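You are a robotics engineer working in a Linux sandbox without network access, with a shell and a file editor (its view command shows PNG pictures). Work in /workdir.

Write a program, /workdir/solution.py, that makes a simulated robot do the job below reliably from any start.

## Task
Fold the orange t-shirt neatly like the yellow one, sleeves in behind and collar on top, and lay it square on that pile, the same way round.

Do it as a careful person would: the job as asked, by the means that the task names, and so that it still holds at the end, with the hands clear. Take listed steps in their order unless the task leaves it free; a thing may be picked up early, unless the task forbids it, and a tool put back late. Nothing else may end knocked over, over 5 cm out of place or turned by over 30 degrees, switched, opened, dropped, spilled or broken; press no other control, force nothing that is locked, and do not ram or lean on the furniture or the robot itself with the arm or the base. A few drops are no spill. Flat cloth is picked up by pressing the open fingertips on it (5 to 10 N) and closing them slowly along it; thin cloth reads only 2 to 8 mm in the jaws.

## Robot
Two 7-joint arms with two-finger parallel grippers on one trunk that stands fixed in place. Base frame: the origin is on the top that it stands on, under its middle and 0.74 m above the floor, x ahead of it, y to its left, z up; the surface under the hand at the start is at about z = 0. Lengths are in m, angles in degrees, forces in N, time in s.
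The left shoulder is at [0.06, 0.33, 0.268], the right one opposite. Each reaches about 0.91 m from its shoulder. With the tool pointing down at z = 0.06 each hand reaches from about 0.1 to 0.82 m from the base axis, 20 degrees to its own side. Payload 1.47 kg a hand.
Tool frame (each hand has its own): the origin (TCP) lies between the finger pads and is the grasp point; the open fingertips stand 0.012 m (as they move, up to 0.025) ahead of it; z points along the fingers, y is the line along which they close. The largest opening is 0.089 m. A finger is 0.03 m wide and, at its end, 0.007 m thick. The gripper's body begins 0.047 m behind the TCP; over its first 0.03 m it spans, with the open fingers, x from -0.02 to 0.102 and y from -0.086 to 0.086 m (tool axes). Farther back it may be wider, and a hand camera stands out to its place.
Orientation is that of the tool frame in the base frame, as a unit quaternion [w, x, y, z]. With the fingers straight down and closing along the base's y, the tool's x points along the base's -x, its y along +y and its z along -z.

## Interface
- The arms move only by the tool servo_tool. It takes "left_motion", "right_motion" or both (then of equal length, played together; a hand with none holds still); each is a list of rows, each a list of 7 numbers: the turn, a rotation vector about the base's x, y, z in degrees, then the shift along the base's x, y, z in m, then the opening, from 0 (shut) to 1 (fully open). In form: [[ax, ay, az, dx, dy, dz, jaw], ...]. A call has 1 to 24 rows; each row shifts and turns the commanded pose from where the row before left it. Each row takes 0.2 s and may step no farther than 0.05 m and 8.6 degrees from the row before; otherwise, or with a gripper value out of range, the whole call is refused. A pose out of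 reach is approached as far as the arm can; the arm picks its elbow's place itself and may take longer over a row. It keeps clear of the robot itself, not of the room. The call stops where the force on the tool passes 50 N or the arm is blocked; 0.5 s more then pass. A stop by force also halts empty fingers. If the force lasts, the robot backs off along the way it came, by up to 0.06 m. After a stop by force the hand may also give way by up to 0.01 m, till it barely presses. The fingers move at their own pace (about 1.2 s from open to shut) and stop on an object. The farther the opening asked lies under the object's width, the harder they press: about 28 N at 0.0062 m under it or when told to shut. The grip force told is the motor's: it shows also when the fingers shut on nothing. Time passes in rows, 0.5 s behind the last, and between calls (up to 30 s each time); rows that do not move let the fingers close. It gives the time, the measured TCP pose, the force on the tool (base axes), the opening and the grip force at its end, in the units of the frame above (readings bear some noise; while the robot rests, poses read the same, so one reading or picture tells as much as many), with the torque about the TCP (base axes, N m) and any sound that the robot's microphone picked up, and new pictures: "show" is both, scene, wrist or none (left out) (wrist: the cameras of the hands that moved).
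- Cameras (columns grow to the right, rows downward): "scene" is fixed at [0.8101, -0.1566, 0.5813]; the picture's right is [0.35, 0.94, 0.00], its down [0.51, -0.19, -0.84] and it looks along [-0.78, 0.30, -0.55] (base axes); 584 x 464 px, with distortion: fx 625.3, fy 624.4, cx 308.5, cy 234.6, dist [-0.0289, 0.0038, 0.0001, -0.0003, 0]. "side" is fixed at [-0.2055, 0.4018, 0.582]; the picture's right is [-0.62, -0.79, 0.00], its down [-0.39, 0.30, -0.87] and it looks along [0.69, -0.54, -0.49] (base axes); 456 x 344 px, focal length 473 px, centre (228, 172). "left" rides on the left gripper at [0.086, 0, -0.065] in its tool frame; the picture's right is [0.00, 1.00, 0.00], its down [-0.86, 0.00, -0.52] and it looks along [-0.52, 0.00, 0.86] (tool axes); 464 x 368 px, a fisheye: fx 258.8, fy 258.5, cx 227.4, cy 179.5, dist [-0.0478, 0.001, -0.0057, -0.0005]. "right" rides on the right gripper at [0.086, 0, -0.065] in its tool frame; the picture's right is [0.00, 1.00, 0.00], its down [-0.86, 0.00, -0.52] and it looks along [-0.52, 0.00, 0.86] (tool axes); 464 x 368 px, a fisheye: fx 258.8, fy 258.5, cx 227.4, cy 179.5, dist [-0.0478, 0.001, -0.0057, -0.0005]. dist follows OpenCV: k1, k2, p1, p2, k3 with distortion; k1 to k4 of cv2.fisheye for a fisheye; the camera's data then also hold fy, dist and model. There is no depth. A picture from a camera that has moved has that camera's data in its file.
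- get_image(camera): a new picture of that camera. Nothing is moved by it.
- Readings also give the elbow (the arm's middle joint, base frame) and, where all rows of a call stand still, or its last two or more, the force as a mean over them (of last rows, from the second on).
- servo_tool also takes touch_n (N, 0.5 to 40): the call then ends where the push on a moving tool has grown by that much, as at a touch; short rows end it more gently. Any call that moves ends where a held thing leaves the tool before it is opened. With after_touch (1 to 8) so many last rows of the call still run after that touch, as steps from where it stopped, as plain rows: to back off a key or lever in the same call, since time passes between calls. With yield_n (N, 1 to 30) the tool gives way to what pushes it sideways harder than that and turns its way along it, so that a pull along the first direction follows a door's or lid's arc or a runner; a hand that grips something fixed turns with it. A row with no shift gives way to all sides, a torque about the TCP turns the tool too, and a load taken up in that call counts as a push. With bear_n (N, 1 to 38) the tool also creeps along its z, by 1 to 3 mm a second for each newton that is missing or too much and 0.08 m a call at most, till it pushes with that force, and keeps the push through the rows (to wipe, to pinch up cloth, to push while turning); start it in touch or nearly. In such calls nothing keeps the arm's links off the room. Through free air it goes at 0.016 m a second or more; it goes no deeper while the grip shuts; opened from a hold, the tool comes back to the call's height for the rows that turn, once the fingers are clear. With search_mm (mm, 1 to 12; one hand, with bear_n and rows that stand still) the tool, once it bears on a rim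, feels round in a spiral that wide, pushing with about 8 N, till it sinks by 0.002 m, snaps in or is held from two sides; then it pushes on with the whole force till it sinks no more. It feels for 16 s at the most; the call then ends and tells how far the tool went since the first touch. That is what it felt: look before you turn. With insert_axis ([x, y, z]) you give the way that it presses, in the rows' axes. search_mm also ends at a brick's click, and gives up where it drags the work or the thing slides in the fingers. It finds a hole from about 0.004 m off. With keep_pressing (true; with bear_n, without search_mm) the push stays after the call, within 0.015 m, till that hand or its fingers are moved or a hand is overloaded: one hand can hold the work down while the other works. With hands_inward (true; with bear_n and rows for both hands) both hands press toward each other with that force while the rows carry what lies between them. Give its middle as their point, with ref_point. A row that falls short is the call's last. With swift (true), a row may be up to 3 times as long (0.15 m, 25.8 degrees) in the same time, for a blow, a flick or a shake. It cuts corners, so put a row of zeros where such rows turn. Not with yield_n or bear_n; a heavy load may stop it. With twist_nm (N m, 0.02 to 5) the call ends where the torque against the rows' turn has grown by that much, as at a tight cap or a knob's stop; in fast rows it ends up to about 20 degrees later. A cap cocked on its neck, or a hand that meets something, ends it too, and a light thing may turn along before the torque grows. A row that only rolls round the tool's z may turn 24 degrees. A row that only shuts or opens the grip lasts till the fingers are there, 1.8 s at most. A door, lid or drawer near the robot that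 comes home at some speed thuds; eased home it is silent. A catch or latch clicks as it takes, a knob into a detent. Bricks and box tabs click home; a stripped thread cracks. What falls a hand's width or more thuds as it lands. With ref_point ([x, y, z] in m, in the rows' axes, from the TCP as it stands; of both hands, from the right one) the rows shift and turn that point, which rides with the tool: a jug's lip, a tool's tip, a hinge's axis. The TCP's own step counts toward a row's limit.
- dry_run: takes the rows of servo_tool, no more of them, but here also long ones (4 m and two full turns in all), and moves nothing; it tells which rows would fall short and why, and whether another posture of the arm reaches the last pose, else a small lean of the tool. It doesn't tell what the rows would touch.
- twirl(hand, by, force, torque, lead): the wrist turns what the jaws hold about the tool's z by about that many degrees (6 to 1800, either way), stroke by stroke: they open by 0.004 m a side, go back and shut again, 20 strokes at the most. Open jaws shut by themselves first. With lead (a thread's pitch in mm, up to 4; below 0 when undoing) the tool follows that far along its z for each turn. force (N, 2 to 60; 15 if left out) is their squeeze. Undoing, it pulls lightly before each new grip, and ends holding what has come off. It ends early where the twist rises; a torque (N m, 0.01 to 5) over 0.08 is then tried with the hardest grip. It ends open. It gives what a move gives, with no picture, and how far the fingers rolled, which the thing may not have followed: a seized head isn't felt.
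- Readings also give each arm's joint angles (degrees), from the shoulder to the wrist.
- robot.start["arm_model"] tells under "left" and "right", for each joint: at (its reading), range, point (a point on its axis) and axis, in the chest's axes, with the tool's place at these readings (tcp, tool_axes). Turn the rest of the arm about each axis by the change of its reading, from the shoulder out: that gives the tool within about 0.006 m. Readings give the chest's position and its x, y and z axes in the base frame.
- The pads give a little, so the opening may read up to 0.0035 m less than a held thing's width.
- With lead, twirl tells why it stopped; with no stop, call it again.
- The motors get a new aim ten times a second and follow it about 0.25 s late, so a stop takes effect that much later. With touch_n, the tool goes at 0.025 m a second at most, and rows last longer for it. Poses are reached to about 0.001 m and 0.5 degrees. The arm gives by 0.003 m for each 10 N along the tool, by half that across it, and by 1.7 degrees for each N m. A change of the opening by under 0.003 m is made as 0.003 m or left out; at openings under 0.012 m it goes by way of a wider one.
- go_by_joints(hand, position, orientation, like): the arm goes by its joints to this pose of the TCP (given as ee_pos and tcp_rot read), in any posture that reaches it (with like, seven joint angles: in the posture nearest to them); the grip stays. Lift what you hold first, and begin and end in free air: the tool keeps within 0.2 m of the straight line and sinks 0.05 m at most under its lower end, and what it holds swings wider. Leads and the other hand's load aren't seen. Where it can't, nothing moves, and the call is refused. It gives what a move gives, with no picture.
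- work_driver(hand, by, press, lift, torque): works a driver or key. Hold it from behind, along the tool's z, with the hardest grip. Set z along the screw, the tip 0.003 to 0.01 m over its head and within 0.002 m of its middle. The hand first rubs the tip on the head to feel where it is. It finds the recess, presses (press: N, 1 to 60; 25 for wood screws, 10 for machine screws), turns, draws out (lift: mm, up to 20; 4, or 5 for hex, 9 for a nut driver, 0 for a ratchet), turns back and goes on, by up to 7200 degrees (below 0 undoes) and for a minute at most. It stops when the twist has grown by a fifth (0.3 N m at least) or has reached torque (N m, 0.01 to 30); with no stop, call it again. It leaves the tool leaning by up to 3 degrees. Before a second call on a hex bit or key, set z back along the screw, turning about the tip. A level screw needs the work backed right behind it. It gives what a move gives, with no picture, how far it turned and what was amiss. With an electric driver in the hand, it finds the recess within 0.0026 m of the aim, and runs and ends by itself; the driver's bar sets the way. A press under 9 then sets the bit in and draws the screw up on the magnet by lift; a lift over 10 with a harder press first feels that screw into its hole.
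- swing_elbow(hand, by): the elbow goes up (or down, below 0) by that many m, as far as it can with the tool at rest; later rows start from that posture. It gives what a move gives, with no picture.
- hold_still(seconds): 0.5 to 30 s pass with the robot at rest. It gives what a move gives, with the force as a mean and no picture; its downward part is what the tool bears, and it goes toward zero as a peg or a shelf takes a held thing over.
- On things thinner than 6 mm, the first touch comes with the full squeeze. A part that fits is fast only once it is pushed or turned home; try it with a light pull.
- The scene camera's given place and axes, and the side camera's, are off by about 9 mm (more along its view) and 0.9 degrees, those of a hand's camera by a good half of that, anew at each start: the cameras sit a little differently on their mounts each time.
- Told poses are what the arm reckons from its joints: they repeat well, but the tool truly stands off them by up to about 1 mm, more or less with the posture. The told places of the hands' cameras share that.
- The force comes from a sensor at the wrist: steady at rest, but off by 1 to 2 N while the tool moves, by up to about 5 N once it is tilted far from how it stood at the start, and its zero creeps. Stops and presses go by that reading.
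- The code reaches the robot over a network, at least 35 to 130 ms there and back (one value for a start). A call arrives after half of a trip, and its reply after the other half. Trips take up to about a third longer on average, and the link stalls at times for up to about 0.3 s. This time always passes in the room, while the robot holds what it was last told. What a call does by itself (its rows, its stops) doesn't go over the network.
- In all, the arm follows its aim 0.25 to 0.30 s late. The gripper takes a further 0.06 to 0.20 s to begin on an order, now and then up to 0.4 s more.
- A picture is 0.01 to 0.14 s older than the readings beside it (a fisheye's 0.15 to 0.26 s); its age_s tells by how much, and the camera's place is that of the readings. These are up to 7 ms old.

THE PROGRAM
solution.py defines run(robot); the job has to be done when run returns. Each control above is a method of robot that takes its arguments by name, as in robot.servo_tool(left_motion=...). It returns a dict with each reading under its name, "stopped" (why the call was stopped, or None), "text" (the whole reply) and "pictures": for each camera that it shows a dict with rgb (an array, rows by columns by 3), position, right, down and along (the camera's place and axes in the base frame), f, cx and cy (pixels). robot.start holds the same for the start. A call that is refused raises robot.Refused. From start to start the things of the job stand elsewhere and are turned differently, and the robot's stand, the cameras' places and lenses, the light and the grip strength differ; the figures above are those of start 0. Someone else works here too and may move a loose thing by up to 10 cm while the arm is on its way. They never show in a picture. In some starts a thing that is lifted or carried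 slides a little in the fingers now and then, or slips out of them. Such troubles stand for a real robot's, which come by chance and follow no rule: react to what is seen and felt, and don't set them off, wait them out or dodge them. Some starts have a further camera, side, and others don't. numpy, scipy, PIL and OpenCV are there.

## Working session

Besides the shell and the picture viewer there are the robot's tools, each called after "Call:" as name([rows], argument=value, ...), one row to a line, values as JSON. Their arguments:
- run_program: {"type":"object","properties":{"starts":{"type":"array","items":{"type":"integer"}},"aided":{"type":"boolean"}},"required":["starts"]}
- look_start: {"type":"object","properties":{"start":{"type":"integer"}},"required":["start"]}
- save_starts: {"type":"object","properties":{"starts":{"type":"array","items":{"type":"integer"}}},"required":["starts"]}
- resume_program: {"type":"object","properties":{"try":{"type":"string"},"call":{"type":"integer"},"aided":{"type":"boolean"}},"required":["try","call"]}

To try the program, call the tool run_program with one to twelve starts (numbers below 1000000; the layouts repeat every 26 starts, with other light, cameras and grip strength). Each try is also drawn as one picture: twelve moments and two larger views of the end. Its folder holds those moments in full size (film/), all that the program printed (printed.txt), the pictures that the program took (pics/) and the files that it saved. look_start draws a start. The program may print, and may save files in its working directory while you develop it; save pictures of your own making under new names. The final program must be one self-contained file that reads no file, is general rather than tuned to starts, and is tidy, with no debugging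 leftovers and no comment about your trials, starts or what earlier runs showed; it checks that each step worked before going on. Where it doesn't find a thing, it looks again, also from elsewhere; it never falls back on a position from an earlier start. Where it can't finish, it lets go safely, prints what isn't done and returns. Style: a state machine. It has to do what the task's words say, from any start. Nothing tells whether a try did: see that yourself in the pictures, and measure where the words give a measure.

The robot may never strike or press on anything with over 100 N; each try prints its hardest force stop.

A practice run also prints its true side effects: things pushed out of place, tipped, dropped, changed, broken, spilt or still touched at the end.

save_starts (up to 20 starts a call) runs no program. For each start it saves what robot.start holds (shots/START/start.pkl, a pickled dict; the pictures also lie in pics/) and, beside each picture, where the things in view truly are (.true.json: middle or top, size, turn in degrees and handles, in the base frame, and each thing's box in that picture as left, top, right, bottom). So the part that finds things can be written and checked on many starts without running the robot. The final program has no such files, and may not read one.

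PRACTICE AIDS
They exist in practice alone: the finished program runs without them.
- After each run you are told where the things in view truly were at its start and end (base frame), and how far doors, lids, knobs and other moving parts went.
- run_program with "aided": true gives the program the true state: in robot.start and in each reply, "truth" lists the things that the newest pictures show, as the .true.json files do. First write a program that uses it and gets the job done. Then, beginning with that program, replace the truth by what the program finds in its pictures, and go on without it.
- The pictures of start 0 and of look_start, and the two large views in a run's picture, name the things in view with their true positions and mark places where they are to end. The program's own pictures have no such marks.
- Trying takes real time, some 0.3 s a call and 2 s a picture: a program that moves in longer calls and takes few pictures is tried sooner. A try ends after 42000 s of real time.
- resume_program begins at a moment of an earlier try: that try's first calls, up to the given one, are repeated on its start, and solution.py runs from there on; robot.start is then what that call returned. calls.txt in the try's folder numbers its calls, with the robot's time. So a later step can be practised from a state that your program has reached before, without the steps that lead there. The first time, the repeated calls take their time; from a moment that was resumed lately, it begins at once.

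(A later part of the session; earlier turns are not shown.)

```bash
cd /workdir; cat src/9_job.py
```

```text
# --------------------------------------------------------------------------------------- the job

TIME_LIMIT = 4000.0
TIME_TO_REDO = 900.0
MOST_SETBACKS = 12  # in a row
MOST_TOWS = 4  # in the course of one folding
MOST_SHIFTS = 2  # between two hangs
NOT_BEGUN = "the shirt is not folded and not on the pile"
SLIMNESS = 0.025  # by so much the shirt is folded narrower than the pile, since it spreads as it is moved
HEM_SLACK, SLEEVE_SLACK = -0.009, 0.009  # how far short of its mirror image a corner or a sleeve is put down


class Job:
    """A state machine: each state checks what the last one left, does one step and names the state to follow."""

    def __init__(self, robot):
        self.arms = Arms(robot)
        self.eyes = Eyes(self.arms)
        self.hands = Hands(self.arms, self.eyes)
        self.pile = self.pile_top = self.planner = self.shape = self.fit = None
        self.piece = None  # the frame of the partly folded shirt
        self.tows, self.after_tow = [], None  # the ways to pull it to a better place, and the state to go on with there
        self.stuck = False  # whether the arms could not go on with it where it lies
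        self.history = []  # the grips of the hangs since the shirt was last in disorder
        self.gripped = None  # the frame at which the last hang ended
        self.laid = None  # the direction in which it should have left the shirt
        self.folded = []  # its sides that are folded in
        self.towings = self.shiftings = self.setbacks = self.snags = 0
        self.undone = NOT_BEGUN
        self.random = np.random.default_rng(1)

    def prepare(self):
        """Find the shirt and the pile, and trim the cameras."""
        self.arms.rise(0.38)
        self.eyes.survey()
        room = self.eyes.room
        self.eyes.calibrate((room.middle(room.shirt) + room.middle(room.pile)) / 2)
        return self.gauge

    def gauge(self):
        """Feel how high the pile is."""
        self.eyes.survey()
        room = self.eyes.room
        places = room.grid.xy[room.grid.grown(room.pile, -0.05)]
        if not len(places):
            raise Setback("the pile is not to be seen")
        self.pile_top = self.hands.feel(places[::len(places) // 6 + 1])
        log("felt", self.pile_top)  #DEV
        if self.pile_top < 0.008:
            raise Setback("the pile was not where it had been seen")
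        return self.inspect

    def take_stock(self):
        """Map the room anew, and measure the pile unless the shirt covers it where it stood."""
        self.eyes.survey(self.pile)
        if not self.eyes.room.pile_covered:
            self.pile = self.eyes.pile(self.pile_top)
        self.eyes.room.add_pile(self.pile)
        if not (self.planner and self.planner.holds_for(self.eyes.room, self.pile)):
            self.planner = Planner(self.eyes.room, self.pile)

    def inspect(self):
        """Tell whether the shirt lies flat and face down, at a place where it can be folded."""
        self.take_stock()
        room = self.eyes.room
        before, middle = self.shape, room.middle(room.shirt)
        self.shape = self.eyes.shirt(middle, 0.005 + room.height(middle))
        if self.snags and before and norm(self.shape.middle - before.middle) > 0.03:
            self.history, self.laid = [], None
        self.fit = fit = self.shape.fit(self.laid)
        keep("look", shape_image(self.shape, fit))  #DEV
        stash("look", self.shape, fit=(fit.frame, fit.scale), room={k: v.astype(np.float16) if getattr(v, "dtype", 0) == np.float32 else v for k, v in vars(self.eyes.room).items() if k != "solid" and (k != "space" or not before)}, pile=(self.pile.frame, self.pile.width, self.pile.length))  #DEV
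        log("fit", fit.frame, fit.scale, fit.score, fit.cover, np.array(fit.sleeves) * 1e4, "print", self.shape.shows_print, np.array([v for k, v in sorted(fit.parts.items())]).round(1), "foldcost", self.planner.fold_cost(fit.frame)[0])  #DEV
        if self.lies_flat() and not self.shape.shows_print and self.planner.accepts(fit.frame):
            self.folded, self.history, self.laid, self.towings, self.stuck = [], [], None, 0, False
            return self.fold_side
        if self.arms.time > TIME_LIMIT:
            return None
        if self.snags > 1 and len(self.shifts()):
            return self.shift
        return self.spread if self.snags < 2 + (fit.score > 0.6) else self.fetch

    def lies_flat(self):
        return self.fit.is_flat(self.history.count("hem"))

    def in_a_row(self, grip):
        return len(list(itertools.takewhile(grip.__eq__, self.history[::-1])))

    def grips(self):
        """Pairs of places to hang the shirt by: the kind of grip, the places, and a doubt."""
        shape, fit = self.shape, self.fit
        in_vain = 0 if self.lies_flat() else self.in_a_row("hem")
        circling = self.in_a_row("edge") > 2
        patient = len(self.shifts()) and in_vain < 3 and not circling  # the hem may yet be brought within reach
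        if fit.suggests_hem():
            grip, doubt = ("hem", 12 * in_vain) if fit.shows_hem() else ("edge", 28 + 70 * circling)
            for inward in itertools.product((0, 1), repeat=2):
                corners = on_table(fit.frame, (HANGS["hem"][0][0] * fit.scale[0] - DEEPER * np.array(inward)) * (1, -1), -0.01)
                yield grip, [shape.inside(corner, EDGE_INSET) for corner in corners], doubt + DEEP_COST * sum(inward)
        if fit.shows_shoulders():
            corners = on_table(fit.frame, np.array([1, -1]) * 0.13, 0.362 * fit.scale[1])
            yield "shoulders", [shape.inside(corner, 0.012) for corner in corners], 16
        if self.history and not (patient and fit.shows_hem()):
            edges = [(a, b, doubt + 60 * max(0.35 + in_frame(self.gripped, (a + b) / 2)[1], 0)) for a, b, doubt in shape.edges()
                     if not patient or norm((a + b) / 2 - fit.frame[:2]) < 0.08]
            for a, b, doubt in sorted(edges, key=lambda edge: edge[2])[:4 + 2 * self.snags]:
                ends = a + 0.017 * unit(b - a), b + 0.017 * unit(a - b)
                yield "edge", [shape.inside(end, EDGE_INSET + 0.002) for end in ends], doubt + 5 + 30 * (fit.score > 0.7) + 70 * circling
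        if not patient:
            tips = [shape.inside(corner, 0.015) for corner in shape.corners()]
            pairs = sorted(itertools.combinations(tips, 2), key=lambda pair: -norm(pair[0] - pair[1]))
            for rank, (a, b) in enumerate(pairs[:4 + 3 * self.snags]):
                yield "tips", [a, b], 50 + 5 * rank + 30 * (fit.score > 0.7)

    def hang_plans(self):
        """Ways to hang and lay the shirt, the most promising first."""
        room, planner, face = self.eyes.room, self.planner, self.shape.face
        options = []
        for (grip, places, doubt), (side, turns) in itertools.product(self.grips(), HOLDS):
            pick = pair_at(*places[::side], PINCH_Z + room.height(places))
            strained = least_cost(room, [[pair_stance(pick, turns, 1.0)]], (1.0,), HANG_CARE)[0]
            if pick[4] < 0.06 or strained >= BLOCKED:
                continue
            doubt += strained + 400 * room.height(places) + 15 * room.on_brink(places) + self.random.uniform(0, 8 * self.snags)
            sides, choices = (((side * face, -side * face), planner.choices(side * face, turns)) if GRIPS[grip] == "hem"
                              else ((1, -1), planner.blind_choices(turns)))
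            for laid_side, costs in zip(sides, choices):
                options += [(doubt + costs[place], grip, pick, laid_side, turns, planner.frames[place])
                            for place in planner.best_places(costs)]
        for cost, grip, pick, side, turns, frame in sorted(options, key=lambda option: option[0]):
            course = planner.course(frame, GRIPS[grip], side)
            over = np.r_[(2 * pick[:2] + course[0, :2]) / 3, course[0, 2], (2 * pick[3] + course[0, 3]) / 3, pick[4]]
            yield *self.hands.hanging(cost, pick, over, course, turns), grip, frame

    def spread(self):
        """Hang the shirt from both hands and lay it out again."""
        course, grip, frame = self.hands.hang(self.hang_plans())
        self.planner.tried(frame)
        self.gripped = np.r_[course[-1, :2], bearing((course[-1] - course[0])[:2])]
        self.laid = None if grip == "edge" else self.gripped[2] + 180 * (grip == "hem")
        self.history.append(grip)
        self.setbacks = self.snags = self.shiftings = 0
        return self.inspect

    def shifts(self):
        """The ways to draw the shirt along the table that may still help to get at its hem."""
        return self.planner.shifts(self.fit.frame, self.shape.face) if self.fit.suggests_hem() and self.shiftings < MOST_SHIFTS else ()

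    def shift(self):
        """Where the hem shows but both hands cannot take it, draw the shirt a little way with one, keeping it spread."""
        shape, room, way, options = self.shape, self.eyes.room, self.shifts()[0], []
        self.shiftings += 1
        aside = in_frame([*shape.middle, bearing(way)], shape.rim)[0]
        for offset in (0, 0.04, -0.04, 0.08, -0.08):
            start = shape.inside(shape.tip(way, shape.rim[abs(aside - offset) < 0.01]), 0.015)
            end = start + way + 0.015 * unit(way)
            move = np.r_[start, PINCH_Z + room.height(start)], np.r_[end, LAY_Z + room.height(end)], 0.02
            options.append((100 * abs(offset) + 15 * room.on_brink([start, end]), move))
        self.hands.drag(options)
        self.shape, self.snags = None, 0
        return self.inspect

    def fetch(self):
        """Where both hands cannot get at the shirt, pull it to the roomiest place with one."""
        shape, room, frames = self.shape, self.eyes.room, self.planner.frames
        if not len(frames):
            raise Setback("there is no room to spread the shirt")
        middles = on_table(frames, 0, 0.21)
        goal = middles[np.argmin(self.planner.cramped(frames) + 20 * norm(middles - (0.38, 0)))]
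        tips = [shape.inside(corner, 0.015) for corner in shape.corners()]
        start = max(tips, key=lambda tip: min(room.grid.read(room.floor, tip), 0.1) + self.random.uniform(0, 0.03))
        self.snags, self.history, self.laid = 0, [], None
        self.hands.drag([(0, (np.r_[start, PINCH_Z + room.height(start)], np.r_[goal + 0.1 * unit(goal - start), 0.06], 0.3))])
        return self.inspect

    def side_shows(self, side):
        """Look at the spread shirt again, and tell whether the sleeve on this side still lies out."""
        self.shape = self.eyes.shirt(on_table(self.fit.frame, 0, 0.21))
        self.fit = fit = self.shape.refined(self.fit.frame, self.fit.scale, self.folded)
        log("side", fit.frame, fit.scale, fit.score, np.array(fit.sleeves) * 1e4, "extents", [[round(1000 * self.shape.reach(fit.frame, s, u - 0.01, u + 0.01)) for u in (0.02, 0.08, 0.14, 0.2, 0.26, 0.32, 0.36)] for s in (1, -1)], in_frame(fit.frame, self.shape.rim)[1].min(), in_frame(fit.frame, self.shape.rim)[1].max())  #DEV
        self.piece = fit.frame
        keep("flap", shape_image(self.shape, fit))  #DEV
        stash("flap", self.shape, fit=(fit.frame, fit.scale))  #DEV
        return fit.score > 0.5 and self.shape.reach(fit.frame, side, 0.25, 0.33) > BODY_HALF - 0.01

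    def inward(self, side, place, slack):
        """The move that takes the cloth at a place over the line along which this side is to be folded."""
        start = self.shape.inside(place, EDGE_INSET + 0.001 + 0.3 * self.eyes.room.height(place))  # what lies higher seems farther out
        across, along = in_frame(self.fit.frame, start)
        if -side in self.folded:
            first = np.median([self.shape.reach(self.fit.frame, -side, u, u + 0.02) for u in np.arange(0.04, 0.34, 0.03)])
            slack += np.clip(self.pile.width - SLIMNESS - 2 * first, -0.016, 0.016)
        end = on_table(self.fit.frame, side * (self.pile.width + slack) - across, along)
        log("flap", side, across, along, "to", in_frame(self.fit.frame, end)[0])  #DEV
        return np.r_[start, PINCH_Z + self.eyes.room.height(start)], np.r_[end, LAY_Z + 0.002], 0.38 * norm(end - start)

    def sleeve_moves(self, side):
        """Moves that fold the sleeve in, each with a doubt: a grip had best be at its end and off the pile's brink."""
        frame, rim, room = self.fit.frame, self.shape.rim, self.eyes.room
        along = in_frame(frame, rim)[1]
        cuff = self.shape.tip(heading(frame[2] + side * 80), rim[(along > 0.25) & (along < 0.33)])
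        moves = []
        for back, aside, doubt in ((0, 0, 0), (0, 0.025, 5), (0, -0.025, 5), (DEEPER, 0, DEEP_COST)):
            move = self.inward(side, on_table([*cuff, frame[2]], -side * back, aside), SLEEVE_SLACK)
            moves.append((doubt + 15 * room.on_brink(move[0][:2]) + 5 * self.setbacks * self.random.uniform(), move))
        return moves

    def fold_side(self):
        """Take a corner of the hem and the sleeve above it, and fold that side over onto the back."""
        side = -self.folded[0] if self.folded else 1
        if not self.side_shows(side):
            return self.inspect
        frame = self.fit.frame
        reaches = [self.shape.reach(frame, side, 0.01 + deeper, 0.05 + deeper) for deeper in (0, DEEPER)]
        if reaches[0] < BODY_HALF - 0.025:
            return self.inspect
        corner, above = (self.inward(side, on_table(frame, side * reach, 0.019 + deeper), HEM_SLACK)
                         for reach, deeper in zip(reaches, (0, DEEPER)))
        try:
            self.hands.fold([(doubt, [corner, sleeve]) for doubt, sleeve in self.sleeve_moves(side)], FLAP_CARE)
        except OutOfReach:
            self.hands.drag([(0, corner), (DEEP_COST, above)], folding=True)
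            self.folded.append(side)
            return self.fold_sleeve
        self.folded.append(side)
        return self.halve if len(self.folded) == 2 else self.fold_side

    def fold_sleeve(self):
        """Where there is no room for both hands, one folds the sleeve in after the corner."""
        side = self.folded[-1]
        if not self.side_shows(side):
            return self.inspect
        self.hands.drag(self.sleeve_moves(side), folding=True)
        return self.halve if len(self.folded) == 2 else self.fold_side

    def halve(self):
        """Fold the hem up to the shoulders."""
        shape = self.eyes.shirt(on_table(self.piece, 0, 0.21), 0.01)
        box = Box(shape, self.piece[2])
        length = box.length + box.proud[0]
        log("strip", box.frame, box.width, box.length, box.fill, box.proud, "extents", [[round(1000 * shape.reach(box.frame, s, u - 0.01, u + 0.01)) for u in (0.02, 0.08, 0.14, 0.2, 0.26, 0.32, 0.36)] for s in (1, -1)])  #DEV
        keep("strip", shape_image(shape, box=box))  #DEV
        stash("strip", shape, frame=box.frame)  #DEV
        if not self.promising(box, BODY_LENGTH):
            return self.inspect
        if self.worth_towing(box.frame, BODY_LENGTH, self.planner.strip_cost):
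            self.after_tow = self.halve
            return self.tow
        crease = length - self.pile.length - 0.008
        across = np.array([side * max(shape.reach(box.frame, side, 0.01, 0.04) - 0.016, 0.062) for side in (1, -1)])
        options = []
        for (inset, doubt), (height, flatness) in itertools.product(((0.008, 0), (0.008 + DEEPER, DEEP_COST)), ((0.135, 0), (0.09, 10))):
            starts = on_table(box.frame, across, [max(shape.begins(box.frame, place), 0) + inset for place in across])
            ends = starts + (min(2 * crease - inset, length - 0.03) - inset) * heading(box.frame[2])
            options.append((doubt + flatness, [(np.r_[start, PINCH_Z + 0.002], np.r_[end, 0.05], height - inset / 2)
                                               for start, end in zip(starts, ends)]))
        self.hands.fold(options, PACKET_CARE / 2)
        self.piece, self.stuck, self.setbacks = np.r_[on_table(box.frame, 0, crease), box.frame[2]], False, 0
        return self.stack

    def worth_towing(self, frame, length, cost_of):
        """Whether a partly folded shirt had better be pulled elsewhere; if so, note the best ways."""
        here = BLOCKED if self.stuck else min(cost_of(frame[None])[0], BLOCKED)
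        if here < 2 * TOW_COST or self.towings >= MOST_TOWS:
            return False
        costs, courses = self.planner.tow_costs(frame[None], length, cost_of)[:, 0], list(tow_courses(length))
        self.tows = [(costs[k], towing(placed(frame[None], courses[k])[0])) for k in np.argsort(costs)[:6] if costs[k] < here]
        log("tows", here, np.sort(costs)[:6].round())  #DEV
        return bool(self.tows)

    def tow(self):
        """Pull the partly folded shirt by its near end to where both hands can go on with it."""
        self.towings += 1
        self.piece, self.stuck = self.hands.tow(self.tows), False
        return self.after_tow

    def promising(self, box, length):
        """Whether a partly folded shirt, meant to be this long, can still turn out neat."""
        return (-0.045 < box.width - self.pile.width < 0.03 and abs(box.length - length) < 0.045
                and box.proud[1:].max() < 0.03 and box.fill > 0.9)

    def packet(self):
        """Look at the room and at the halved shirt again, and give the rectangle that it fills."""
        self.take_stock()
        shape = self.eyes.shirt(on_table(self.piece, 0, 0.11), 0.012)
        box = Box(shape, self.piece[2], 25)
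        log("packet", box.frame, box.width, box.length, box.fill, box.proud)  #DEV
        keep("packet", shape_image(shape, box=box))  #DEV
        stash("packet", shape, frame=self.piece)  #DEV
        return box

    def stack(self):
        """Take the folded shirt by its folded edge and turn it over: onto the pile, or else onto the table near it."""
        box, planner = self.packet(), self.planner
        if not self.promising(box, self.pile.length):
            return self.inspect
        if self.worth_towing(box.frame, PACKET_LENGTH, planner.packet_cost):
            self.after_tow = self.stack
            return self.tow
        if planner.pick_cost(box.frame[None], planner.direct)[0] < BLOCKED and not self.stuck:
            try:
                self.turn_over(box, planner.direct, self.pile.frame, self.pile.top)
                return self.check
            except OutOfReach:
                if self.towings < 2:
                    raise
        for costs, berth in sorted(planner.berths, key=lambda option: planner.pick_cost(box.frame[None], option[0])[0])[:3]:
            try:
                self.turn_over(box, costs, berth, 0.0)
                return self.haul
            except OutOfReach:
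                continue
        raise OutOfReach("the arms cannot bring the folded shirt to the pile")

    def turn_over(self, box, costs, frame, top):
        """Carry the halved shirt into a frame at this height, by the best of the close holds, which have these costs."""
        half, plans = max(box.width / 2 - 0.016, 0.062), []
        for cost, (side, turns) in zip(costs, CLOSE_HOLDS):
            course = landing(frame, top, -side, half)
            pick, over = (pair_on(box.frame, side * half, *place) for place in ((PACKET_INSET, PINCH_Z + 0.006), (0.09, course[0, 2])))
            plans.append(self.hands.hanging(min(cost, BLOCKED) / 2, pick, over, course, turns))
        self.hands.carry(plans)
        self.piece, self.setbacks = frame, 0

    def haul(self):
        """Pull the shirt, which now lies the right way up, from the table onto the pile."""
        box = self.packet()
        (cost,), (course,) = self.planner.hauls(box.frame[None])
        if not self.promising(box, self.pile.length) or cost >= BLOCKED:
            return self.inspect
        self.hands.tow([(0, self.pile.hauling(course))])
        return self.check

    def flaws(self):
        """What may be wrong with the shirt on the pile, each as a share of what passes as neat."""
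        pile = self.pile
        shape = self.eyes.shirt(pile.middle, pile.top + 0.01)
        box = Box(shape, pile.frame[2])
        across, along = in_frame(pile.frame, shape.rim)
        beyond = np.array([along.max() - pile.length, across.max() - pile.width / 2, -along.min(), -across.min() - pile.width / 2])
        motif = np.array(in_frame(box.frame, shape.print_cells if shape.shows_print else shape.cells))
        astray = pile.outside(shape.yellow_cells)
        log("result", np.array(in_frame(self.pile.frame, box.frame[:2])), wrap(box.frame[2] - self.pile.frame[2]), box.width, box.length, box.fill, box.proud, "beyond", beyond, "motif", (motif[0].min() + motif[0].max()) / 2, motif[1].mean(), "astray", astray[astray < 0.12].max(initial=0))  #DEV
        keep("result", shape_image(shape, box=self.pile))  #DEV
        stash("result", shape, pile=dict(frame=pile.frame, width=pile.width, length=pile.length))  #DEV
        return {"it stands out over the pile": beyond.max() / 0.014,
                "it lies short of the pile's edge": -(beyond - np.maximum(box.proud - pile.box.proud, 0)).min() / 0.022,
                "its size is not the pile's": abs(beyond[:2] + beyond[2:]).max() / 0.021,
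                "a part of it sticks out": (box.proud - (0.004, 0, 0, 0)).max() / 0.014,
                "it is not square": max(abs(wrap(box.frame[2] - pile.frame[2])) / 6, (1 - box.fill) / 0.05),
                "its front is not on top": 2.0 * (not shape.shows_print),
                "its collar is not in the middle": max(motif[1].mean() / 0.08, abs(motif[0].min() + motif[0].max()) / 0.04),
                "the pile has been moved from under it": astray[astray < 0.12].max(initial=0) / 0.025}

    def check(self):
        """Measure the shirt against the pile under it. If it is not neat, begin again while that is likely to do better."""
        flaws = self.flaws()
        self.undone = "; ".join(flaw for flaw, share in flaws.items() if share > 1)
        log("verdict", self.undone or "NEAT", np.array(list(flaws.values())).round(2))  #DEV
        spare = TIME_LIMIT - self.arms.time
        if spare < TIME_TO_REDO or max(flaws.values()) <= np.interp(spare / TIME_TO_REDO, (1, 2.5), (1.3, 1)):
            return None
        self.undone = NOT_BEGUN
        return self.inspect

    def let_go(self):
        """Lower what the hands hold, open them and lift them clear."""
        arms = self.arms
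        shut = [hand for hand in (0, 1) if arms.jaws[hand] < 0.05]
        if shut:
            low = arms.poses.copy()
            low[shut, 2] = np.minimum(low[shut, 2], 0.1)
            leg = between(arms.poses, low, 12)
            arms.move([leg[:max(np.cumprod(strain(self.eyes.room, leg) < 2 * BLOCKED).sum(), 1)]], touch_n=8)
            arms.grip(shut, (0.4, 0.4))
        arms.rise(0.14)

    def after_setback(self, state, setback):
        """The state to go on with. A step that looks before it acts is tried again, unless that seems to be in vain."""
        self.let_go()
        self.setbacks += 1
        if self.setbacks > MOST_SETBACKS:
            self.undone += f" ({setback})"
            return None
        if state in (self.prepare, self.gauge, self.inspect):
            return state
        if state == self.spread and isinstance(setback, OutOfReach) and len(self.shifts()):
            return self.shift
        if state in (self.spread, self.shift, self.fetch):
            self.snags += 1
            return self.inspect
        if state == self.tow:
            return self.after_tow
        if isinstance(setback, OutOfReach) and state in (self.halve, self.stack) and not self.stuck:
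            self.stuck = True
        elif isinstance(setback, OutOfReach) or self.setbacks > 3:
            self.planner.shun(self.fit.frame)
            return self.inspect
        return state

    def run(self):
        state = self.prepare
        while state:
            log("STATE", state.__name__, self.arms.time)  #DEV
            try:
                state = state()
            except (Setback, self.arms.robot.Refused, ValueError) as setback:  # the last, where a picture leaves nothing to measure
                log("SETBACK", setback, "" if isinstance(setback, Setback) else __import__("traceback").format_exc())  #DEV
                state = self.after_setback(state, setback)
        print("Not done: " + self.undone if self.undone else "The shirt lies folded on the pile.")


def run(robot):
    Job(robot).run()
```

```bash
cd /workdir; cat src/8_hands.py
```

```text
# ------------------------------------------------------------------------------- handling cloth

FINGER_HALF_WIDTH = 0.015
WIDEST = {"hem": 0.15, "blind": 0.18}  # half the distance to which the hands part to draw the shirt taut
TRAILING_LEAN = 20.0  # as cloth is put down the fingers point back along it, so that its end falls flat


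def by_fingertips(leg, hands):
    """The leg shifted so that leaning fingers meet the table where upright ones would."""
    leg = leg.copy()
    for hand in hands:
        closing, ahead = heading(leg[:, hand, 3] + 90), heading(leg[:, hand, 3])
        roll, pitch = (np.radians((leg[:, hand, 4:] * axis).sum(-1)) for axis in (closing, ahead))
        leg[:, hand, :2] -= TIP * np.sin(roll)[:, None] * closing
        leg[:, hand, 2] += TIP * (np.cos(np.hypot(roll, pitch)) - 1) + 0.8 * FINGER_HALF_WIDTH * abs(np.sin(pitch))
    return leg


def arc(start, end, height, count=13):
    """Rows from start to end, with z in the third column going over an arc of this height."""
    angles = np.linspace(0, np.pi, count)
    rows = start + np.outer((1 - np.cos(angles)) / 2, end - start)
    rows[:, 2] += height * np.sin(angles)
    return rows


def trailing(way, count):
    return -TRAILING_LEAN * np.outer(np.clip(np.linspace(-0.5, 1.2, count), 0, 1), unit(way))


class Hands:
    """The ways to take up cloth and put it down."""

    def __init__(self, arms, eyes):
        self.arms, self.eyes = arms, eyes
        self.random = np.random.default_rng(2)

    def choose(self, plans, care=0.0, hands_of=lambda plan: (0, 1)):
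        """Of plans (cost, legs, levels, ...) in rising cost, the one that the arms can follow best, eased."""
        room, plans = self.eyes.room, iter(plans)
        for _ in range(5):
            tried = []
            for plan in itertools.islice(plans, 8):
                path, worst = eased_path(room, plan[1], plan[2], hands_of(plan), care=care)
                tried.append((plan[0] + worst, len(tried), worst, path, plan))
                if min(tried)[0] < plan[0] + 2:
                    break
            log("choose", np.array([(t[4][0], t[2]) for t in tried]).round().astype(int).tolist()) if tried else 0  #DEV
            for rank, (_, _, worst, path, plan) in enumerate(sorted(tried)):
                if worst < BLOCKED:
                    self.arms.get_ready(path[0][0], 45, 0.09)
                    others = variations(room, path, plan[2], hands_of(plan), self.random, care)
                    for legs in itertools.chain([path], itertools.islice(others, 12 * (rank < 2))):
                        legs = [by_fingertips(leg, hands_of(plan)) for leg in legs]
                        if self.can_follow(legs):
                            return legs, plan
        raise OutOfReach("the arms cannot make this move")

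    def can_follow(self, path):
        return any(self.arms.in_reach(approach + path) for approach in self.arms.routes(path[0][0])[:2])

    def ranked(self, plans, care):
        """The hopeful plans, in the order of their costs and of the burdens where they take up and put down the cloth."""
        ends = [[plan[1][leg][-1] for plan in plans] for leg in (0, -1)]
        costs = least_cost(self.eyes.room, [ends], (1.0, 0.0), care) + [plan[0] for plan in plans]
        return [plans[index] for index in np.argsort(costs)[:12] if costs[index] < 3.5 * BLOCKED]

    def pinch(self, hands, down, opening):
        """Go down this leg, press the open fingertips on the cloth and close them."""
        arms = self.arms
        arms.travel(down[0], jaw=opening)
        free = arms.pushes
        arms.move([down], hands=hands, stride=0.02, touch_n=9)
        if norm((arms.poses - down[-1])[:, :2]).max() > 0.015:
            raise Setback("a hand fell short")
        for hand in hands:
            if arms.poses[hand, 2] > PINCH_Z + 0.014 and arms.pushes[hand] < free[hand] + 3:
                lower = arms.poses.copy()
                lower[hand, 2] = PINCH_Z + 0.004
                arms.move([lower[None]], hands=(hand,), stride=0.004, touch_n=4)
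        for _ in range(2):
            if arms.grip(hands, (opening, opening / 2, 0), bear_n=7):
                raise Setback("the fingers were stopped as they closed")
            if arms.widths[list(hands)].max() < THICKEST:
                break
        if not self.holds(hands):
            raise Setback("the fingers caught no cloth")

    def holds(self, hands):
        return all(EMPTY < width < THICKEST for width in self.arms.widths[list(hands)])

    def put_down(self, hands, leg, way, stride=0.045):
        """Carry the cloth along the leg, let go and draw the fingers off it."""
        self.arms.follow([leg], hands=hands, stride=stride)
        held = self.holds(hands)
        self.arms.grip(hands, (0.35, 0.35))
        away = np.repeat(self.arms.poses[None], 2, 0)
        for hand in hands:
            away[:, hand, :3] += np.c_[np.outer((0.018, 0.03), unit(way)), (0.015, 0.07)]
            last = away[1, hand]
            if arm_balls(hand, last[None])[1][0] > EASY_REACH + 0.015:
                last[4:] = stance(hand, last[:2], last[2], last[3], last[4:])[0, 4:]
        self.arms.move([away[:1], away[1:]], hands=hands, stride=0.025)
        if not held:
            raise Setback("the cloth slipped from the fingers")

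    def alone(self, courses, level, tilt=0.0):
        """The hand that can best follow one of these courses while the other keeps aside, its legs and that course.

        A course is a cost and rows of points; a fourth column gives the bearing along which the jaws close.
        """
        room, plans = self.eyes.room, []
        for (cost, rows), hand in itertools.product(courses, (0, 1)):
            xy, middle = rows[:, :2], rows[len(rows) // 2]
            if len(middle) > 3:
                yaws = [rows[:, 3] - middle[3] + wrist_yaw(hand, middle[:2], middle[3] + turn) for turn in (90, -90)]
            else:
                yaws = [bearing(xy - SHOULDERS[hand, :2]) + turn for turn in (180, 130, 230)]
            for yaw in yaws:
                twist = stance(hand, xy, rows[:, 2], yaw, tilt, level)[2, 3] - yaw[2]
                poses = stance(hand, xy, rows[:, 2], yaw + twist, tilt, level)
                legs = [np.stack([poses, np.tile(aside, (len(poses), 1))][::1 - 2 * hand], 1)
                        for aside in parking(room, 1 - hand)]
                costs = [strain(room, leg).max() for leg in legs]
                leg = legs[np.argmin(np.round(costs))]
                plans.append((cost + min(costs) / 20 + abs(twist) / 10, [leg[:3], leg[3:]], [1, level[3:]], rows, hand))
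        path, (*_, rows, hand) = self.choose(sorted(plans, key=lambda plan: plan[0]), hands_of=lambda plan: plan[-1:])
        return hand, path, rows

    def drag(self, options, folding=False):
        """Take the cloth with one hand and carry it over an arc, by one of these options: a doubt and a move.

        A move is a start, an end and the height of the arc between them.
        """
        doubts, moves = zip(*options)
        courses = [np.r_[between(raised(start, 0.05), start, 3), arc(start, end, height)] for start, end, height in moves]
        way, count = (moves[0][1] - moves[0][0])[:2], len(courses[0]) - 3
        if folding:
            courses = [np.c_[rows, np.full(len(rows), bearing(way))] for rows in courses]
        hand, (down, over), _ = self.alone(zip(doubts, courses), np.r_[1, 1, 1, np.linspace(1, 0, count)],
                                           np.r_[np.zeros((3, 2)), trailing(way, count)])
        self.pinch((hand,), down, 0.4)
        self.put_down((hand,), over, way, stride=0.03)

    def tow(self, options):
        """Pull a folded piece by the middle of its near end, and give its frame there.

        An option is a cost and rows of x, y, z and the direction in which the piece lies behind the hand.
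        """
        courses = [(cost, np.r_[between(raised(rows[0], 0.05), raised(rows[0], -0.005), 3), rows]) for cost, rows in options]
        hand, (down, along), rows = self.alone(courses, np.r_[1, 1, 1, np.linspace(1, 0, len(options[0][1]))])
        log("tow", hand, rows[3], rows[-1])  #DEV
        self.pinch((hand,), down, 0.55)
        self.put_down((hand,), along, -heading(rows[-1, 3]), stride=0.012)
        return np.r_[rows[-1, :2] - PACKET_INSET * heading(rows[-1, 3]), rows[-1, 3]]

    def feel(self, places):
        """The height of what lies at one of these places, by a light touch of the shut fingertips."""
        arms = self.arms
        hand, (down, _), _ = self.alone([(0, between([*xy, 0.17], [*xy, 0.11], 6)) for xy in places], np.ones(6))
        arms.travel(down[0], jaw=0.0)
        deep = down[-1:].copy()
        deep[:, hand, 2] -= 0.11
        arms.move([down], hands=(hand,), touch_n=3) or arms.move([deep], hands=(hand,), stride=0.002, touch_n=3)
        lean = np.radians(norm(arms.poses[hand, 4:]))
        height = arms.poses[hand, 2] - TIP * np.cos(lean) - FINGER_HALF_WIDTH * np.sin(lean)
        arms.move([down[:1]], jaw=0.4, hands=(hand,))
        return height

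    def fold(self, options, care):
        """Take the cloth with both hands and fold it over, by one of these options: a doubt and two moves."""
        room, plans = self.eyes.room, []
        way = sum(end - start for start, end, _ in options[0][1])[:2]
        for (doubt, moves), (order, turns) in itertools.product(options, HOLDS):
            points = np.stack([arc(*move) for move in moves[::order]], 1)
            level = np.linspace(1, 0, len(points))
            over = pair_at(points[:, 0, :2], points[:, 1, :2], 0.0)
            over[:, 2], over[:, 3] = points[..., 2].mean(1), wrap(over[:, 3], over[0, 3])
            legs = [pair_stance(between(raised(over[0], 0.05), over[0], 3), turns, 1.0),
                    pair_stance(over, turns, level, trailing(way, len(over)))]
            legs[1][..., 2] = points[..., 2]
            legs[0][..., 2] += legs[1][0, :, 2] - over[0, 2]
            plans.append((doubt, legs, [1, level]))
        (down, over), _ = self.choose(self.ranked(plans, care), care)
        self.pinch((0, 1), down, 0.4)
        self.put_down((0, 1), over, way, stride=0.03)

    def hanging(self, cost, pick, over, course, turns):
        """The plan to take cloth up at the pair pose pick, lift it by way of over, and lay it along the course."""
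        room = self.eyes.room
        up = np.r_[between(pick, over, 7)[:-1], between(over, np.r_[course[0, :4], pick[4]], 7)]
        level = np.clip(np.linspace(1, -2, len(up)), 0, 1)
        legs = [pair_stance(between(raised(pick, 0.05), pick, 3), turns, 1.0), pair_stance(up, turns, level),
                self.laying_leg(course, turns)]
        swept = np.concatenate([between(*leg[:, :2], 5) for leg in legs[1][3:]])
        cost += tightness(room.grid.read(room.tall, swept).min() + 0.01, 0.12, 4)
        return cost, legs, [1, level, 0], course, turns

    @staticmethod
    def laying_leg(course, turns):
        return pair_stance(course, turns, 0.0, trailing(course[-1, :2] - course[0, :2], len(course)))

    def stretch(self, most):
        """Part the hands till the cloth between them is taut; give half their distance."""
        arms = self.arms
        line = arms.poses[0, :2] - arms.poses[1, :2]
        outward = np.zeros((2, 6))
        outward[:, :2] = np.outer((1, -1), unit(line))
        leg = arms.poses + np.arange(0, max(most - norm(line) / 2, 0.001), 0.0025)[:, None, None] * outward
        leg = leg[:max(np.cumprod(strain(self.eyes.room, leg) < BLOCKED).sum(), 1)]
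        stopped = arms.move([leg], hands=(0, 1), stride=0.0025, touch_n=3) if len(leg) > 1 else None
        if stopped:
            arms.move([(arms.poses - 0.002 * outward)[None]], hands=(0, 1))
        tips = arms.poses[:, :3] + TIP * attitude(arms.poses).apply([0, 0, 1])
        return norm(tips[0] - tips[1]) / 2

    def hang(self, plans):
        """Hang the shirt from both hands, draw it taut and lay it out; give the course, the grip and the frame chosen."""
        (down, up, lay), (*_, course, turns, grip, frame) = self.choose(plans, HANG_CARE)
        log("hang", grip, "pick", down[-1, :, :2].ravel(), "start", course[1], "end", course[-1], turns)  #DEV
        self.pinch((0, 1), down, 0.4)
        self.arms.follow([up], hands=(0, 1))
        if self.holds((0, 1)):
            taut = self.stretch(WIDEST[GRIPS[grip]])
            log("taut", taut)  #DEV
            for half in np.linspace(taut, min(taut, course[0, 4]), 3):
                leg = self.laying_leg(np.c_[course[:, :4], np.full(len(course), half)], turns)
                (leg,), worst = eased_path(self.eyes.room, [leg], [0], start=self.arms.poses, care=HANG_CARE)
                leg = by_fingertips(leg, (0, 1))
                if worst < BLOCKED and self.arms.in_reach([leg]):
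                    lay = leg
                    break
        self.put_down((0, 1), lay, course[-1, :2] - course[0, :2])
        return course, grip, frame

    def carry(self, plans):
        """Lift the folded shirt by its folded edge, let it come to rest and lay it down slowly."""
        (down, up, lay), (*_, course, turns) = self.choose(self.ranked(plans, PACKET_CARE), PACKET_CARE)
        log("hang packet", "pick", down[-1, :, :2].ravel(), "start", course[0], "end", course[-1], turns)  #DEV
        self.pinch((0, 1), down, 0.55)
        self.arms.follow([up], hands=(0, 1), stride=0.03)
        self.arms.robot.hold_still(seconds=1.0)
        self.put_down((0, 1), lay, course[-1, :2] - course[0, :2], stride=0.02)
```

```bash
cd /workdir; cat src/2_model.py
```

```text
# ----------------------------------------------------------------------------- model of the arms

HANDS = ("left", "right")
SHOULDERS = np.array([[0.06, 0.33, 0.268], [0.06, -0.33, 0.268]])
UPPER_ARM, FOREARM, HAND_LENGTH, WRIST_OFFSET = 0.298, 0.351, 0.247, 0.076
LEAST_REACH, EASY_REACH = 0.13, 0.615  # from the shoulder to the wrist
LEAST_RADIUS = (0.1, 0.135)  # from the column under the shoulder to the fingers, if they lean at it or past it
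WRIST_RANGE = ((-5.0, 343.0), (17.0, 365.0))  # of the yaw, counted from the hand's bearing at its shoulder
MOST_TWIST = 30.0
MOST_PITCH = 33.0
MOST_TILT = 82.0  # beyond this the arm swings its elbow down
HAND_BALLS = np.array([  # x, y, z in the tool frame, and radius
    [0, 0, 0.002, 0.023], [0, 0.03, -0.05, 0.03], [0, -0.03, -0.05, 0.03],
    [0, 0.02, -0.11, 0.04], [0, -0.02, -0.11, 0.04], [-0.042, 0, -0.11, 0.028],
    [0.088, 0, -0.068, 0.025], [0.055, 0, -0.11, 0.02], [0, 0, -0.17, 0.045], [0, 0, -0.24, 0.052]])
ARM_RADII = np.array([0.08, 0.075, 0.085, 0.09, 0.075])  # wrist, forearm twice, elbow, upper arm
RADII = np.r_[HAND_BALLS[:, 3], ARM_RADII]
BARE_RADII = np.r_[HAND_BALLS[:, 3], ARM_RADII - (0.018, 0.012, 0.01, 0, 0)]  # without what the arms keep between them
STRAY_RADII = BARE_RADII + np.r_[np.zeros(len(HAND_BALLS)), 0, 0.01, 0.025, 0.03, 0]  # the arm places its elbow itself
POST = ((0, 0, 0.03, 0.03, 0.06), (-0.01, 0, 0.1, 0.7, 0.035))  # upright rods: x, y, lowest and highest z, radius
COLUMNS = [((x, y, 0.04, 0.2, 0.055), (x, y, 0.28, 0.28, 0.085)) for x, y, _ in SHOULDERS]
# Evenly scattered changes of a pose: a twist, a lean away from the shoulder and a lean sideways.
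LEANS = ((np.outer(np.arange(96), (0.8192, 0.671, 0.5497)) + (0.5, 0.25, 0.5)) % 1 - (0.5, 0.25, 0.5)) * (80, 64, 76)
BLOCKED = 100.0


def tool_axes(poses):
    """The tool's x, y and z for rows of poses."""
    lean, toward = np.radians(norm(poses[:, 4:]))[:, None], unit(poses[:, 4:])
    level = np.stack([-heading(poses[:, 3]), heading(poses[:, 3] + 90)], 1)
    share = (level * toward[:, None]).sum(-1)
    swung = np.dstack([level + (share * (np.cos(lean) - 1))[..., None] * toward[:, None], share * np.sin(lean)])
    return np.concatenate([swung, np.c_[toward * np.sin(lean), -np.cos(lean)][:, None]], 1)


def attitude(poses):
    return Rotation.from_matrix(tool_axes(np.atleast_2d(poses)).transpose(0, 2, 1))


def wrist_yaw(hand, xy, yaw):
    """The same yaw, counted so that it lies in the range of the wrist."""
    return wrap(yaw, bearing(xy - SHOULDERS[hand, :2]) + np.mean(WRIST_RANGE[hand]))


def stance(hand, xy, z, yaw, tilt=0.0, level=0.0):
    """Poses at these places, leant and twisted no more than the arm needs to get there.

    At level 1 the hand leans only about its closing line, so that both fingertips meet the table.
    """
    xy = np.atleast_2d(xy)
    out = xy - SHOULDERS[hand, :2]
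    radius, radial, rise = norm(out), unit(out), z - SHOULDERS[hand, 2]
    lever, skew = np.hypot(HAND_LENGTH, WRIST_OFFSET), np.arctan2(WRIST_OFFSET, HAND_LENGTH)
    span = np.hypot(radius, rise)
    stretch = (span ** 2 + lever ** 2 - EASY_REACH ** 2) / (2 * span * lever)
    least = np.degrees(np.arctan2(rise, radius) + np.arcsin(np.clip(stretch, -1, 1)) - skew)
    most = np.degrees(np.arcsin(np.clip((radius - 0.17) / lever, -1, 1)) - skew)
    tilt = tilt + np.zeros_like(xy)
    given = (tilt * radial).sum(-1)
    more = np.maximum(np.minimum(given, most), least) - given

    low, high = WRIST_RANGE[hand]
    turn = yaw - bearing(out)
    askew = wrap(2 * turn) / 2
    free = np.degrees(np.arccos(np.clip(abs(np.maximum(np.minimum(0, most), least)) / MOST_PITCH, 0, 1)))
    wanted = np.clip(turn - level * (askew - np.clip(askew, -free, free)), low + 12, high - 12)
    yaw = yaw + np.clip(wanted - turn, -MOST_TWIST, MOST_TWIST)

    ahead = heading(yaw)
    share = (ahead * radial).sum(-1)
    pitch = np.clip((tilt * ahead).sum(-1) + more * share / np.maximum(share ** 2, 0.2), -MOST_PITCH, MOST_PITCH)
    level = np.reshape(level, (-1, 1))
    tilt = (1 - level) * (tilt + more[:, None] * radial) + level * pitch[:, None] * ahead
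    return np.c_[xy, z + np.zeros(len(xy)), yaw, tilt]


def pair_stance(pairs, turns, level=0.0, tilt=0.0):
    """Poses of both hands for rows of [x, y, z, bearing from the right hand to the left, half their distance].

    The jaws close across the line between the hands; turns gives each hand's yaw from it in half turns.
    """
    pairs = np.atleast_2d(pairs)
    line = heading(pairs[:, 3])
    apart = np.interp(pairs[:, 4:], (0.075, 0.14), (11, 0))
    dodge = np.interp(pairs[:, 4:], (0.058, 0.09), (13, 0))
    faces_camera = (turns[1] == 1, turns[0] == 0)
    return np.stack([stance(hand, pairs[:, :2] + side * pairs[:, 4:] * line, pairs[:, 2], pairs[:, 3] + 180 * turns[hand],
                            tilt - side * (apart + dodge * faces_camera[hand]) * line, level)
                     for hand, side in enumerate((1, -1))], 1)


def twists(poses):
    """How far the jaws are twisted from closing across the line between the hands."""
    return wrap(2 * (poses[..., 3] - bearing(poses[:, :1, :2] - poses[:, 1:, :2]))) / 2


def distortion(poses):
    return ((twists(poses) / 30) ** 2).sum(-1)


def pair_at(left, right, z):
    return np.stack([*np.moveaxis((left + right) / 2, -1, 0), np.full(left.shape[:-1], z),
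                     wrap(bearing(left - right), 90), norm(left - right) / 2], -1)


def arm_balls(hand, poses):
    """Middles of the balls that cover the hand and the arm, and the distance from shoulder to wrist."""
    axes = tool_axes(poses)
    shoulder, along = SHOULDERS[hand], axes[:, 2]
    flange = poses[:, :3] - HAND_LENGTH * along
    back = unit((shoulder - poses[:, :3]) * [1, 1, 0])
    wrist = flange + WRIST_OFFSET * unit(back - along * (back * along).sum(-1, keepdims=True))
    span, way = norm(wrist - shoulder), unit(wrist - shoulder)
    foot = np.clip((span ** 2 + UPPER_ARM ** 2 - FOREARM ** 2) / (2 * span), -UPPER_ARM, UPPER_ARM)
    elbow = (shoulder + foot[:, None] * way
             + np.sqrt(UPPER_ARM ** 2 - foot ** 2)[:, None] * unit([0, 0, 1] - way * way[:, 2:]))
    arm = np.stack([wrist, (2 * wrist + elbow) / 3, (wrist + 2 * elbow) / 3, elbow, (elbow + shoulder) / 2], 1)
    grip = poses[:, None, :3] + HAND_BALLS[:, :3] @ axes
    return np.concatenate([grip, arm], 1).astype(np.float32), span


def ball_gaps(balls, others):
    squares = (balls ** 2).sum(-1)[..., :, None] + (others ** 2).sum(-1)[..., None, :] - 2 * balls @ np.swapaxes(others, -1, -2)
    return np.sqrt(np.maximum(squares, 0)) - (RADII[:, None] + RADII).astype(np.float32)


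def rod_gap(balls, rods):
    """The least gap between rods and the first so many balls of an arm."""
    xs, ys, zs = np.moveaxis(balls, -1, 0)
    gaps = np.min([np.sqrt((xs - x) ** 2 + (ys - y) ** 2 + (zs - np.clip(zs, low, high)) ** 2) - radius
                   for x, y, low, high, radius in np.array(rods, np.float32)], 0)
    return (gaps - RADII[:balls.shape[-2]]).min(-1)


def tightness(gap, ample, weight=1.0):
    """0 with ample room, the weight where the room ends, BLOCKED and more beyond that."""
    return weight * np.clip(1 - gap / ample, 0, 3) ** 2 + BLOCKED * (gap < 0) * (1 - np.maximum(gap / ample, -2))


def arm_strain(room, hand, poses):
    """How awkward these poses are for one arm, and its balls."""
    balls, span = arm_balls(hand, poses)
    low, high = WRIST_RANGE[hand]
    out = poses[:, :2] - SHOULDERS[hand, :2]
    turn, tilt = poses[:, 3] - bearing(out), norm(poses[:, 4:])
    least_radius = np.interp(abs((poses[:, 4:] * heading(bearing(out) + 90)).sum(-1)), (0, 15), LEAST_RADIUS)
    strain = (tightness(UPPER_ARM + FOREARM - 0.008 - span, 0.03) + tightness(span - LEAST_REACH, 0.05, 3)
              + tightness(norm(out) - least_radius, 0.05, 3) + tightness(np.minimum(turn - low, high - turn), 30, 3)
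              + tightness(rod_gap(balls, POST + COLUMNS[1 - hand]) - 0.005, 0.06, 2)
              + tightness(rod_gap(balls[:, :len(HAND_BALLS)], COLUMNS[hand]) - 0.005, 0.04)
              + tightness(room.tall_gap(balls, STRAY_RADII), 0.05, 2) + tightness(room.low_gap(balls, BARE_RADII), 0.01)
              + tightness(MOST_TILT - tilt, 20) + (tilt / np.interp(poses[:, 2], (0.04, 0.3), (30, 60))) ** 2)
    return strain, balls


def crowding(balls, others):
    """How awkward it is that the arms with these balls are so near to each other."""
    gaps, above_wrist = ball_gaps(balls, others), len(HAND_BALLS) + 1
    elbow_room = np.minimum(gaps[..., above_wrist:, :].min((-1, -2)), gaps[..., above_wrist:].min((-1, -2)))
    return tightness(gaps.min((-1, -2)), 0.04) + tightness(elbow_room - 0.015, 0.13, 10)


def strain(room, poses):
    """How awkward these poses (rows by hands by 6) are for both arms together."""
    (left, left_balls), (right, right_balls) = (arm_strain(room, hand, poses[:, hand]) for hand in (0, 1))
    return left + right + crowding(left_balls, right_balls)


def leeway(room, poses):
    """The least gaps in these poses: from the arms to what stands about, and from each hand to the other arm."""
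    arms, count = [arm_balls(hand, poses[:, hand])[0] for hand in (0, 1)], len(HAND_BALLS)
    about = [np.minimum(room.tall_gap(balls, BARE_RADII), rod_gap(balls[:, :count], POST + COLUMNS[0] + COLUMNS[1]))
             for balls in arms]
    gaps = ball_gaps(*arms)
    return np.minimum(*about), np.minimum(gaps[:, :count].min((1, 2)), gaps[..., :count].min((1, 2)))


def burden(room, poses, care=0.0):
    """The strain of poses of any shape. Care is the weight given to keeping the cloth between the hands straight."""
    parts = portions(poses.reshape(-1, 2, 6), 2000)
    return np.concatenate([strain(room, part) + care * distortion(part) for part in parts]).reshape(poses.shape[:-2])


def leant(poses, changes, level):
    """Poses twisted and leant further, but kept level as far as asked."""
    poses = np.concatenate([poses[..., :3] + 0 * changes, poses[..., 3:] + changes], -1)
    ahead = heading(poses[..., 3])
    pitch = np.clip((poses[..., 4:] * ahead).sum(-1, keepdims=True), -MOST_PITCH, MOST_PITCH)
    poses[..., 4:] += level * (pitch * ahead - poses[..., 4:])
    return poses


def leanings(room, hand, poses, level):
    """The strain and the balls of one arm in each of these poses, changed by each of the LEANS."""
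    outward = np.c_[np.zeros((len(poses), 2)), bearing(poses[:, :2] - SHOULDERS[hand, :2])][:, None]
    changes = np.dstack([np.tile(LEANS[:, 0], (len(poses), 1)), on_table(outward, LEANS[:, 2], LEANS[:, 1])])
    costs, balls = arm_strain(room, hand, leant(poses[:, None], changes, level).reshape(-1, 6))
    return costs.reshape(-1, len(LEANS)), balls.reshape(-1, len(LEANS), *balls.shape[1:])


def relieved(room, poses, level, care):
    """The burdens of poses after each hand in turn has taken the best of the LEANS."""
    result, rows, own, balls = np.full(len(poses), 9 * BLOCKED), np.arange(len(poses)), [], []
    for hand in (0, 1):
        costs, middles = leanings(room, hand, poses[rows, hand], level)
        costs = costs + care * ((twists(poses[rows])[:, hand, None] + LEANS[:, 0]) / 30) ** 2
        free = costs.min(1) < BLOCKED
        own = [part[free] for part in (*own, np.where(costs < BLOCKED, costs, 9 * BLOCKED))]
        rows, balls = rows[free], [part[free] for part in (*balls, middles)]
        if not len(rows):
            return result
    each, best = np.arange(len(rows)), own[1].argmin(1)
    for hand in (0, 1, 0):
        costs = own[hand] + own[1 - hand][each, best, None] + crowding(balls[hand], balls[1 - hand][each, best, None])
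        best = costs.argmin(1)
    result[rows] = costs.min(1)
    return result


def eased(room, leg, level, blend, hands, care, rounds=14, samples=160):
    """Twist and lean the hands along a leg so that the arms have more room; blend gives each row's share of each change."""
    free = np.isin((0, 1), hands)[:, None]

    def varied(changes, rows=slice(None)):
        return leant(leg[rows], np.einsum("nk,...khc->...nhc", blend[rows], changes) * free, level[rows, None, None] * free)

    random = np.random.default_rng(0)
    best = middle = np.zeros((blend.shape[1], 2, 3))
    spread, probes = np.full_like(best, 18.0), np.linspace(0, len(leg) - 1, 6).round().astype(int)
    for _ in range(rounds if burden(room, leg, care).max() > 1.2 else 0):
        probes = np.union1d(probes, np.argmax(burden(room, varied(best), care)))
        tries = np.r_[[best], np.clip(middle + spread * random.standard_normal((samples, *best.shape)), -45, 45)]
        burdens = burden(room, varied(tries, probes), care)
        costs = burdens.max(1) + burdens.mean(1) + ((tries * free / [30, 60, 60]) ** 2).sum((2, 3)).mean(1)
        elite = tries[np.argsort(costs)[:samples // 10 + 2]]
        best, middle, spread = elite[0], elite.mean(0), 0.6 * elite.std(0) + 0.4 * spread
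    return varied(best)


def eased_path(room, legs, levels, hands=(0, 1), start=None, care=0.0):
    """Ease legs one after another, each together with the first row of the next; give them and the worst burden."""
    levels = [np.broadcast_to(level, len(leg)) for leg, level in zip(legs, levels)]
    path, worst = [], 0.0
    for index, rows in enumerate(map(len, legs)):
        leg, level = (np.concatenate(parts[index:index + 2])[:rows + 1] for parts in (legs, levels))
        progress = np.minimum(np.arange(len(leg)) / (rows - 1), 1)[:, None]
        blend = np.c_[1 - progress, progress]
        if start is not None:
            leg[..., 3:] += (1 - progress[:, None]) * (start - leg[0])[:, 3:]
            blend = np.maximum(1 - abs(2 * progress - (1, 2)), 0)
        leg = eased(room, leg, level, blend, hands, care)
        path.append(leg[:rows])
        worst, start = max(worst, burden(room, leg, care).max()), leg[-1]
        if worst >= BLOCKED:
            break
    return path, worst


def variations(room, path, levels, hands, random, care=0.0):
    """Paths in which the hands lean a little otherwise than in this one, as far as the model leaves room."""
    poses, ends = np.concatenate(path), np.cumsum([len(leg) for leg in path])[:-1]
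    level = np.concatenate([np.broadcast_to(level, len(leg)) for leg, level in zip(path, levels)])
    free = np.isin((0, 1), hands)[:, None]
    for _ in range(300):
        changes = random.normal(0, (4, 11, 11), (2, 2, 3)) * (random.uniform(size=(2, 2, 1)) < 0.6)
        varied = leant(poses, between(*changes, len(poses)) * free, level[:, None, None] * free)
        if burden(room, varied, care).max() < BLOCKED:
            yield np.split(varied, ends)
```

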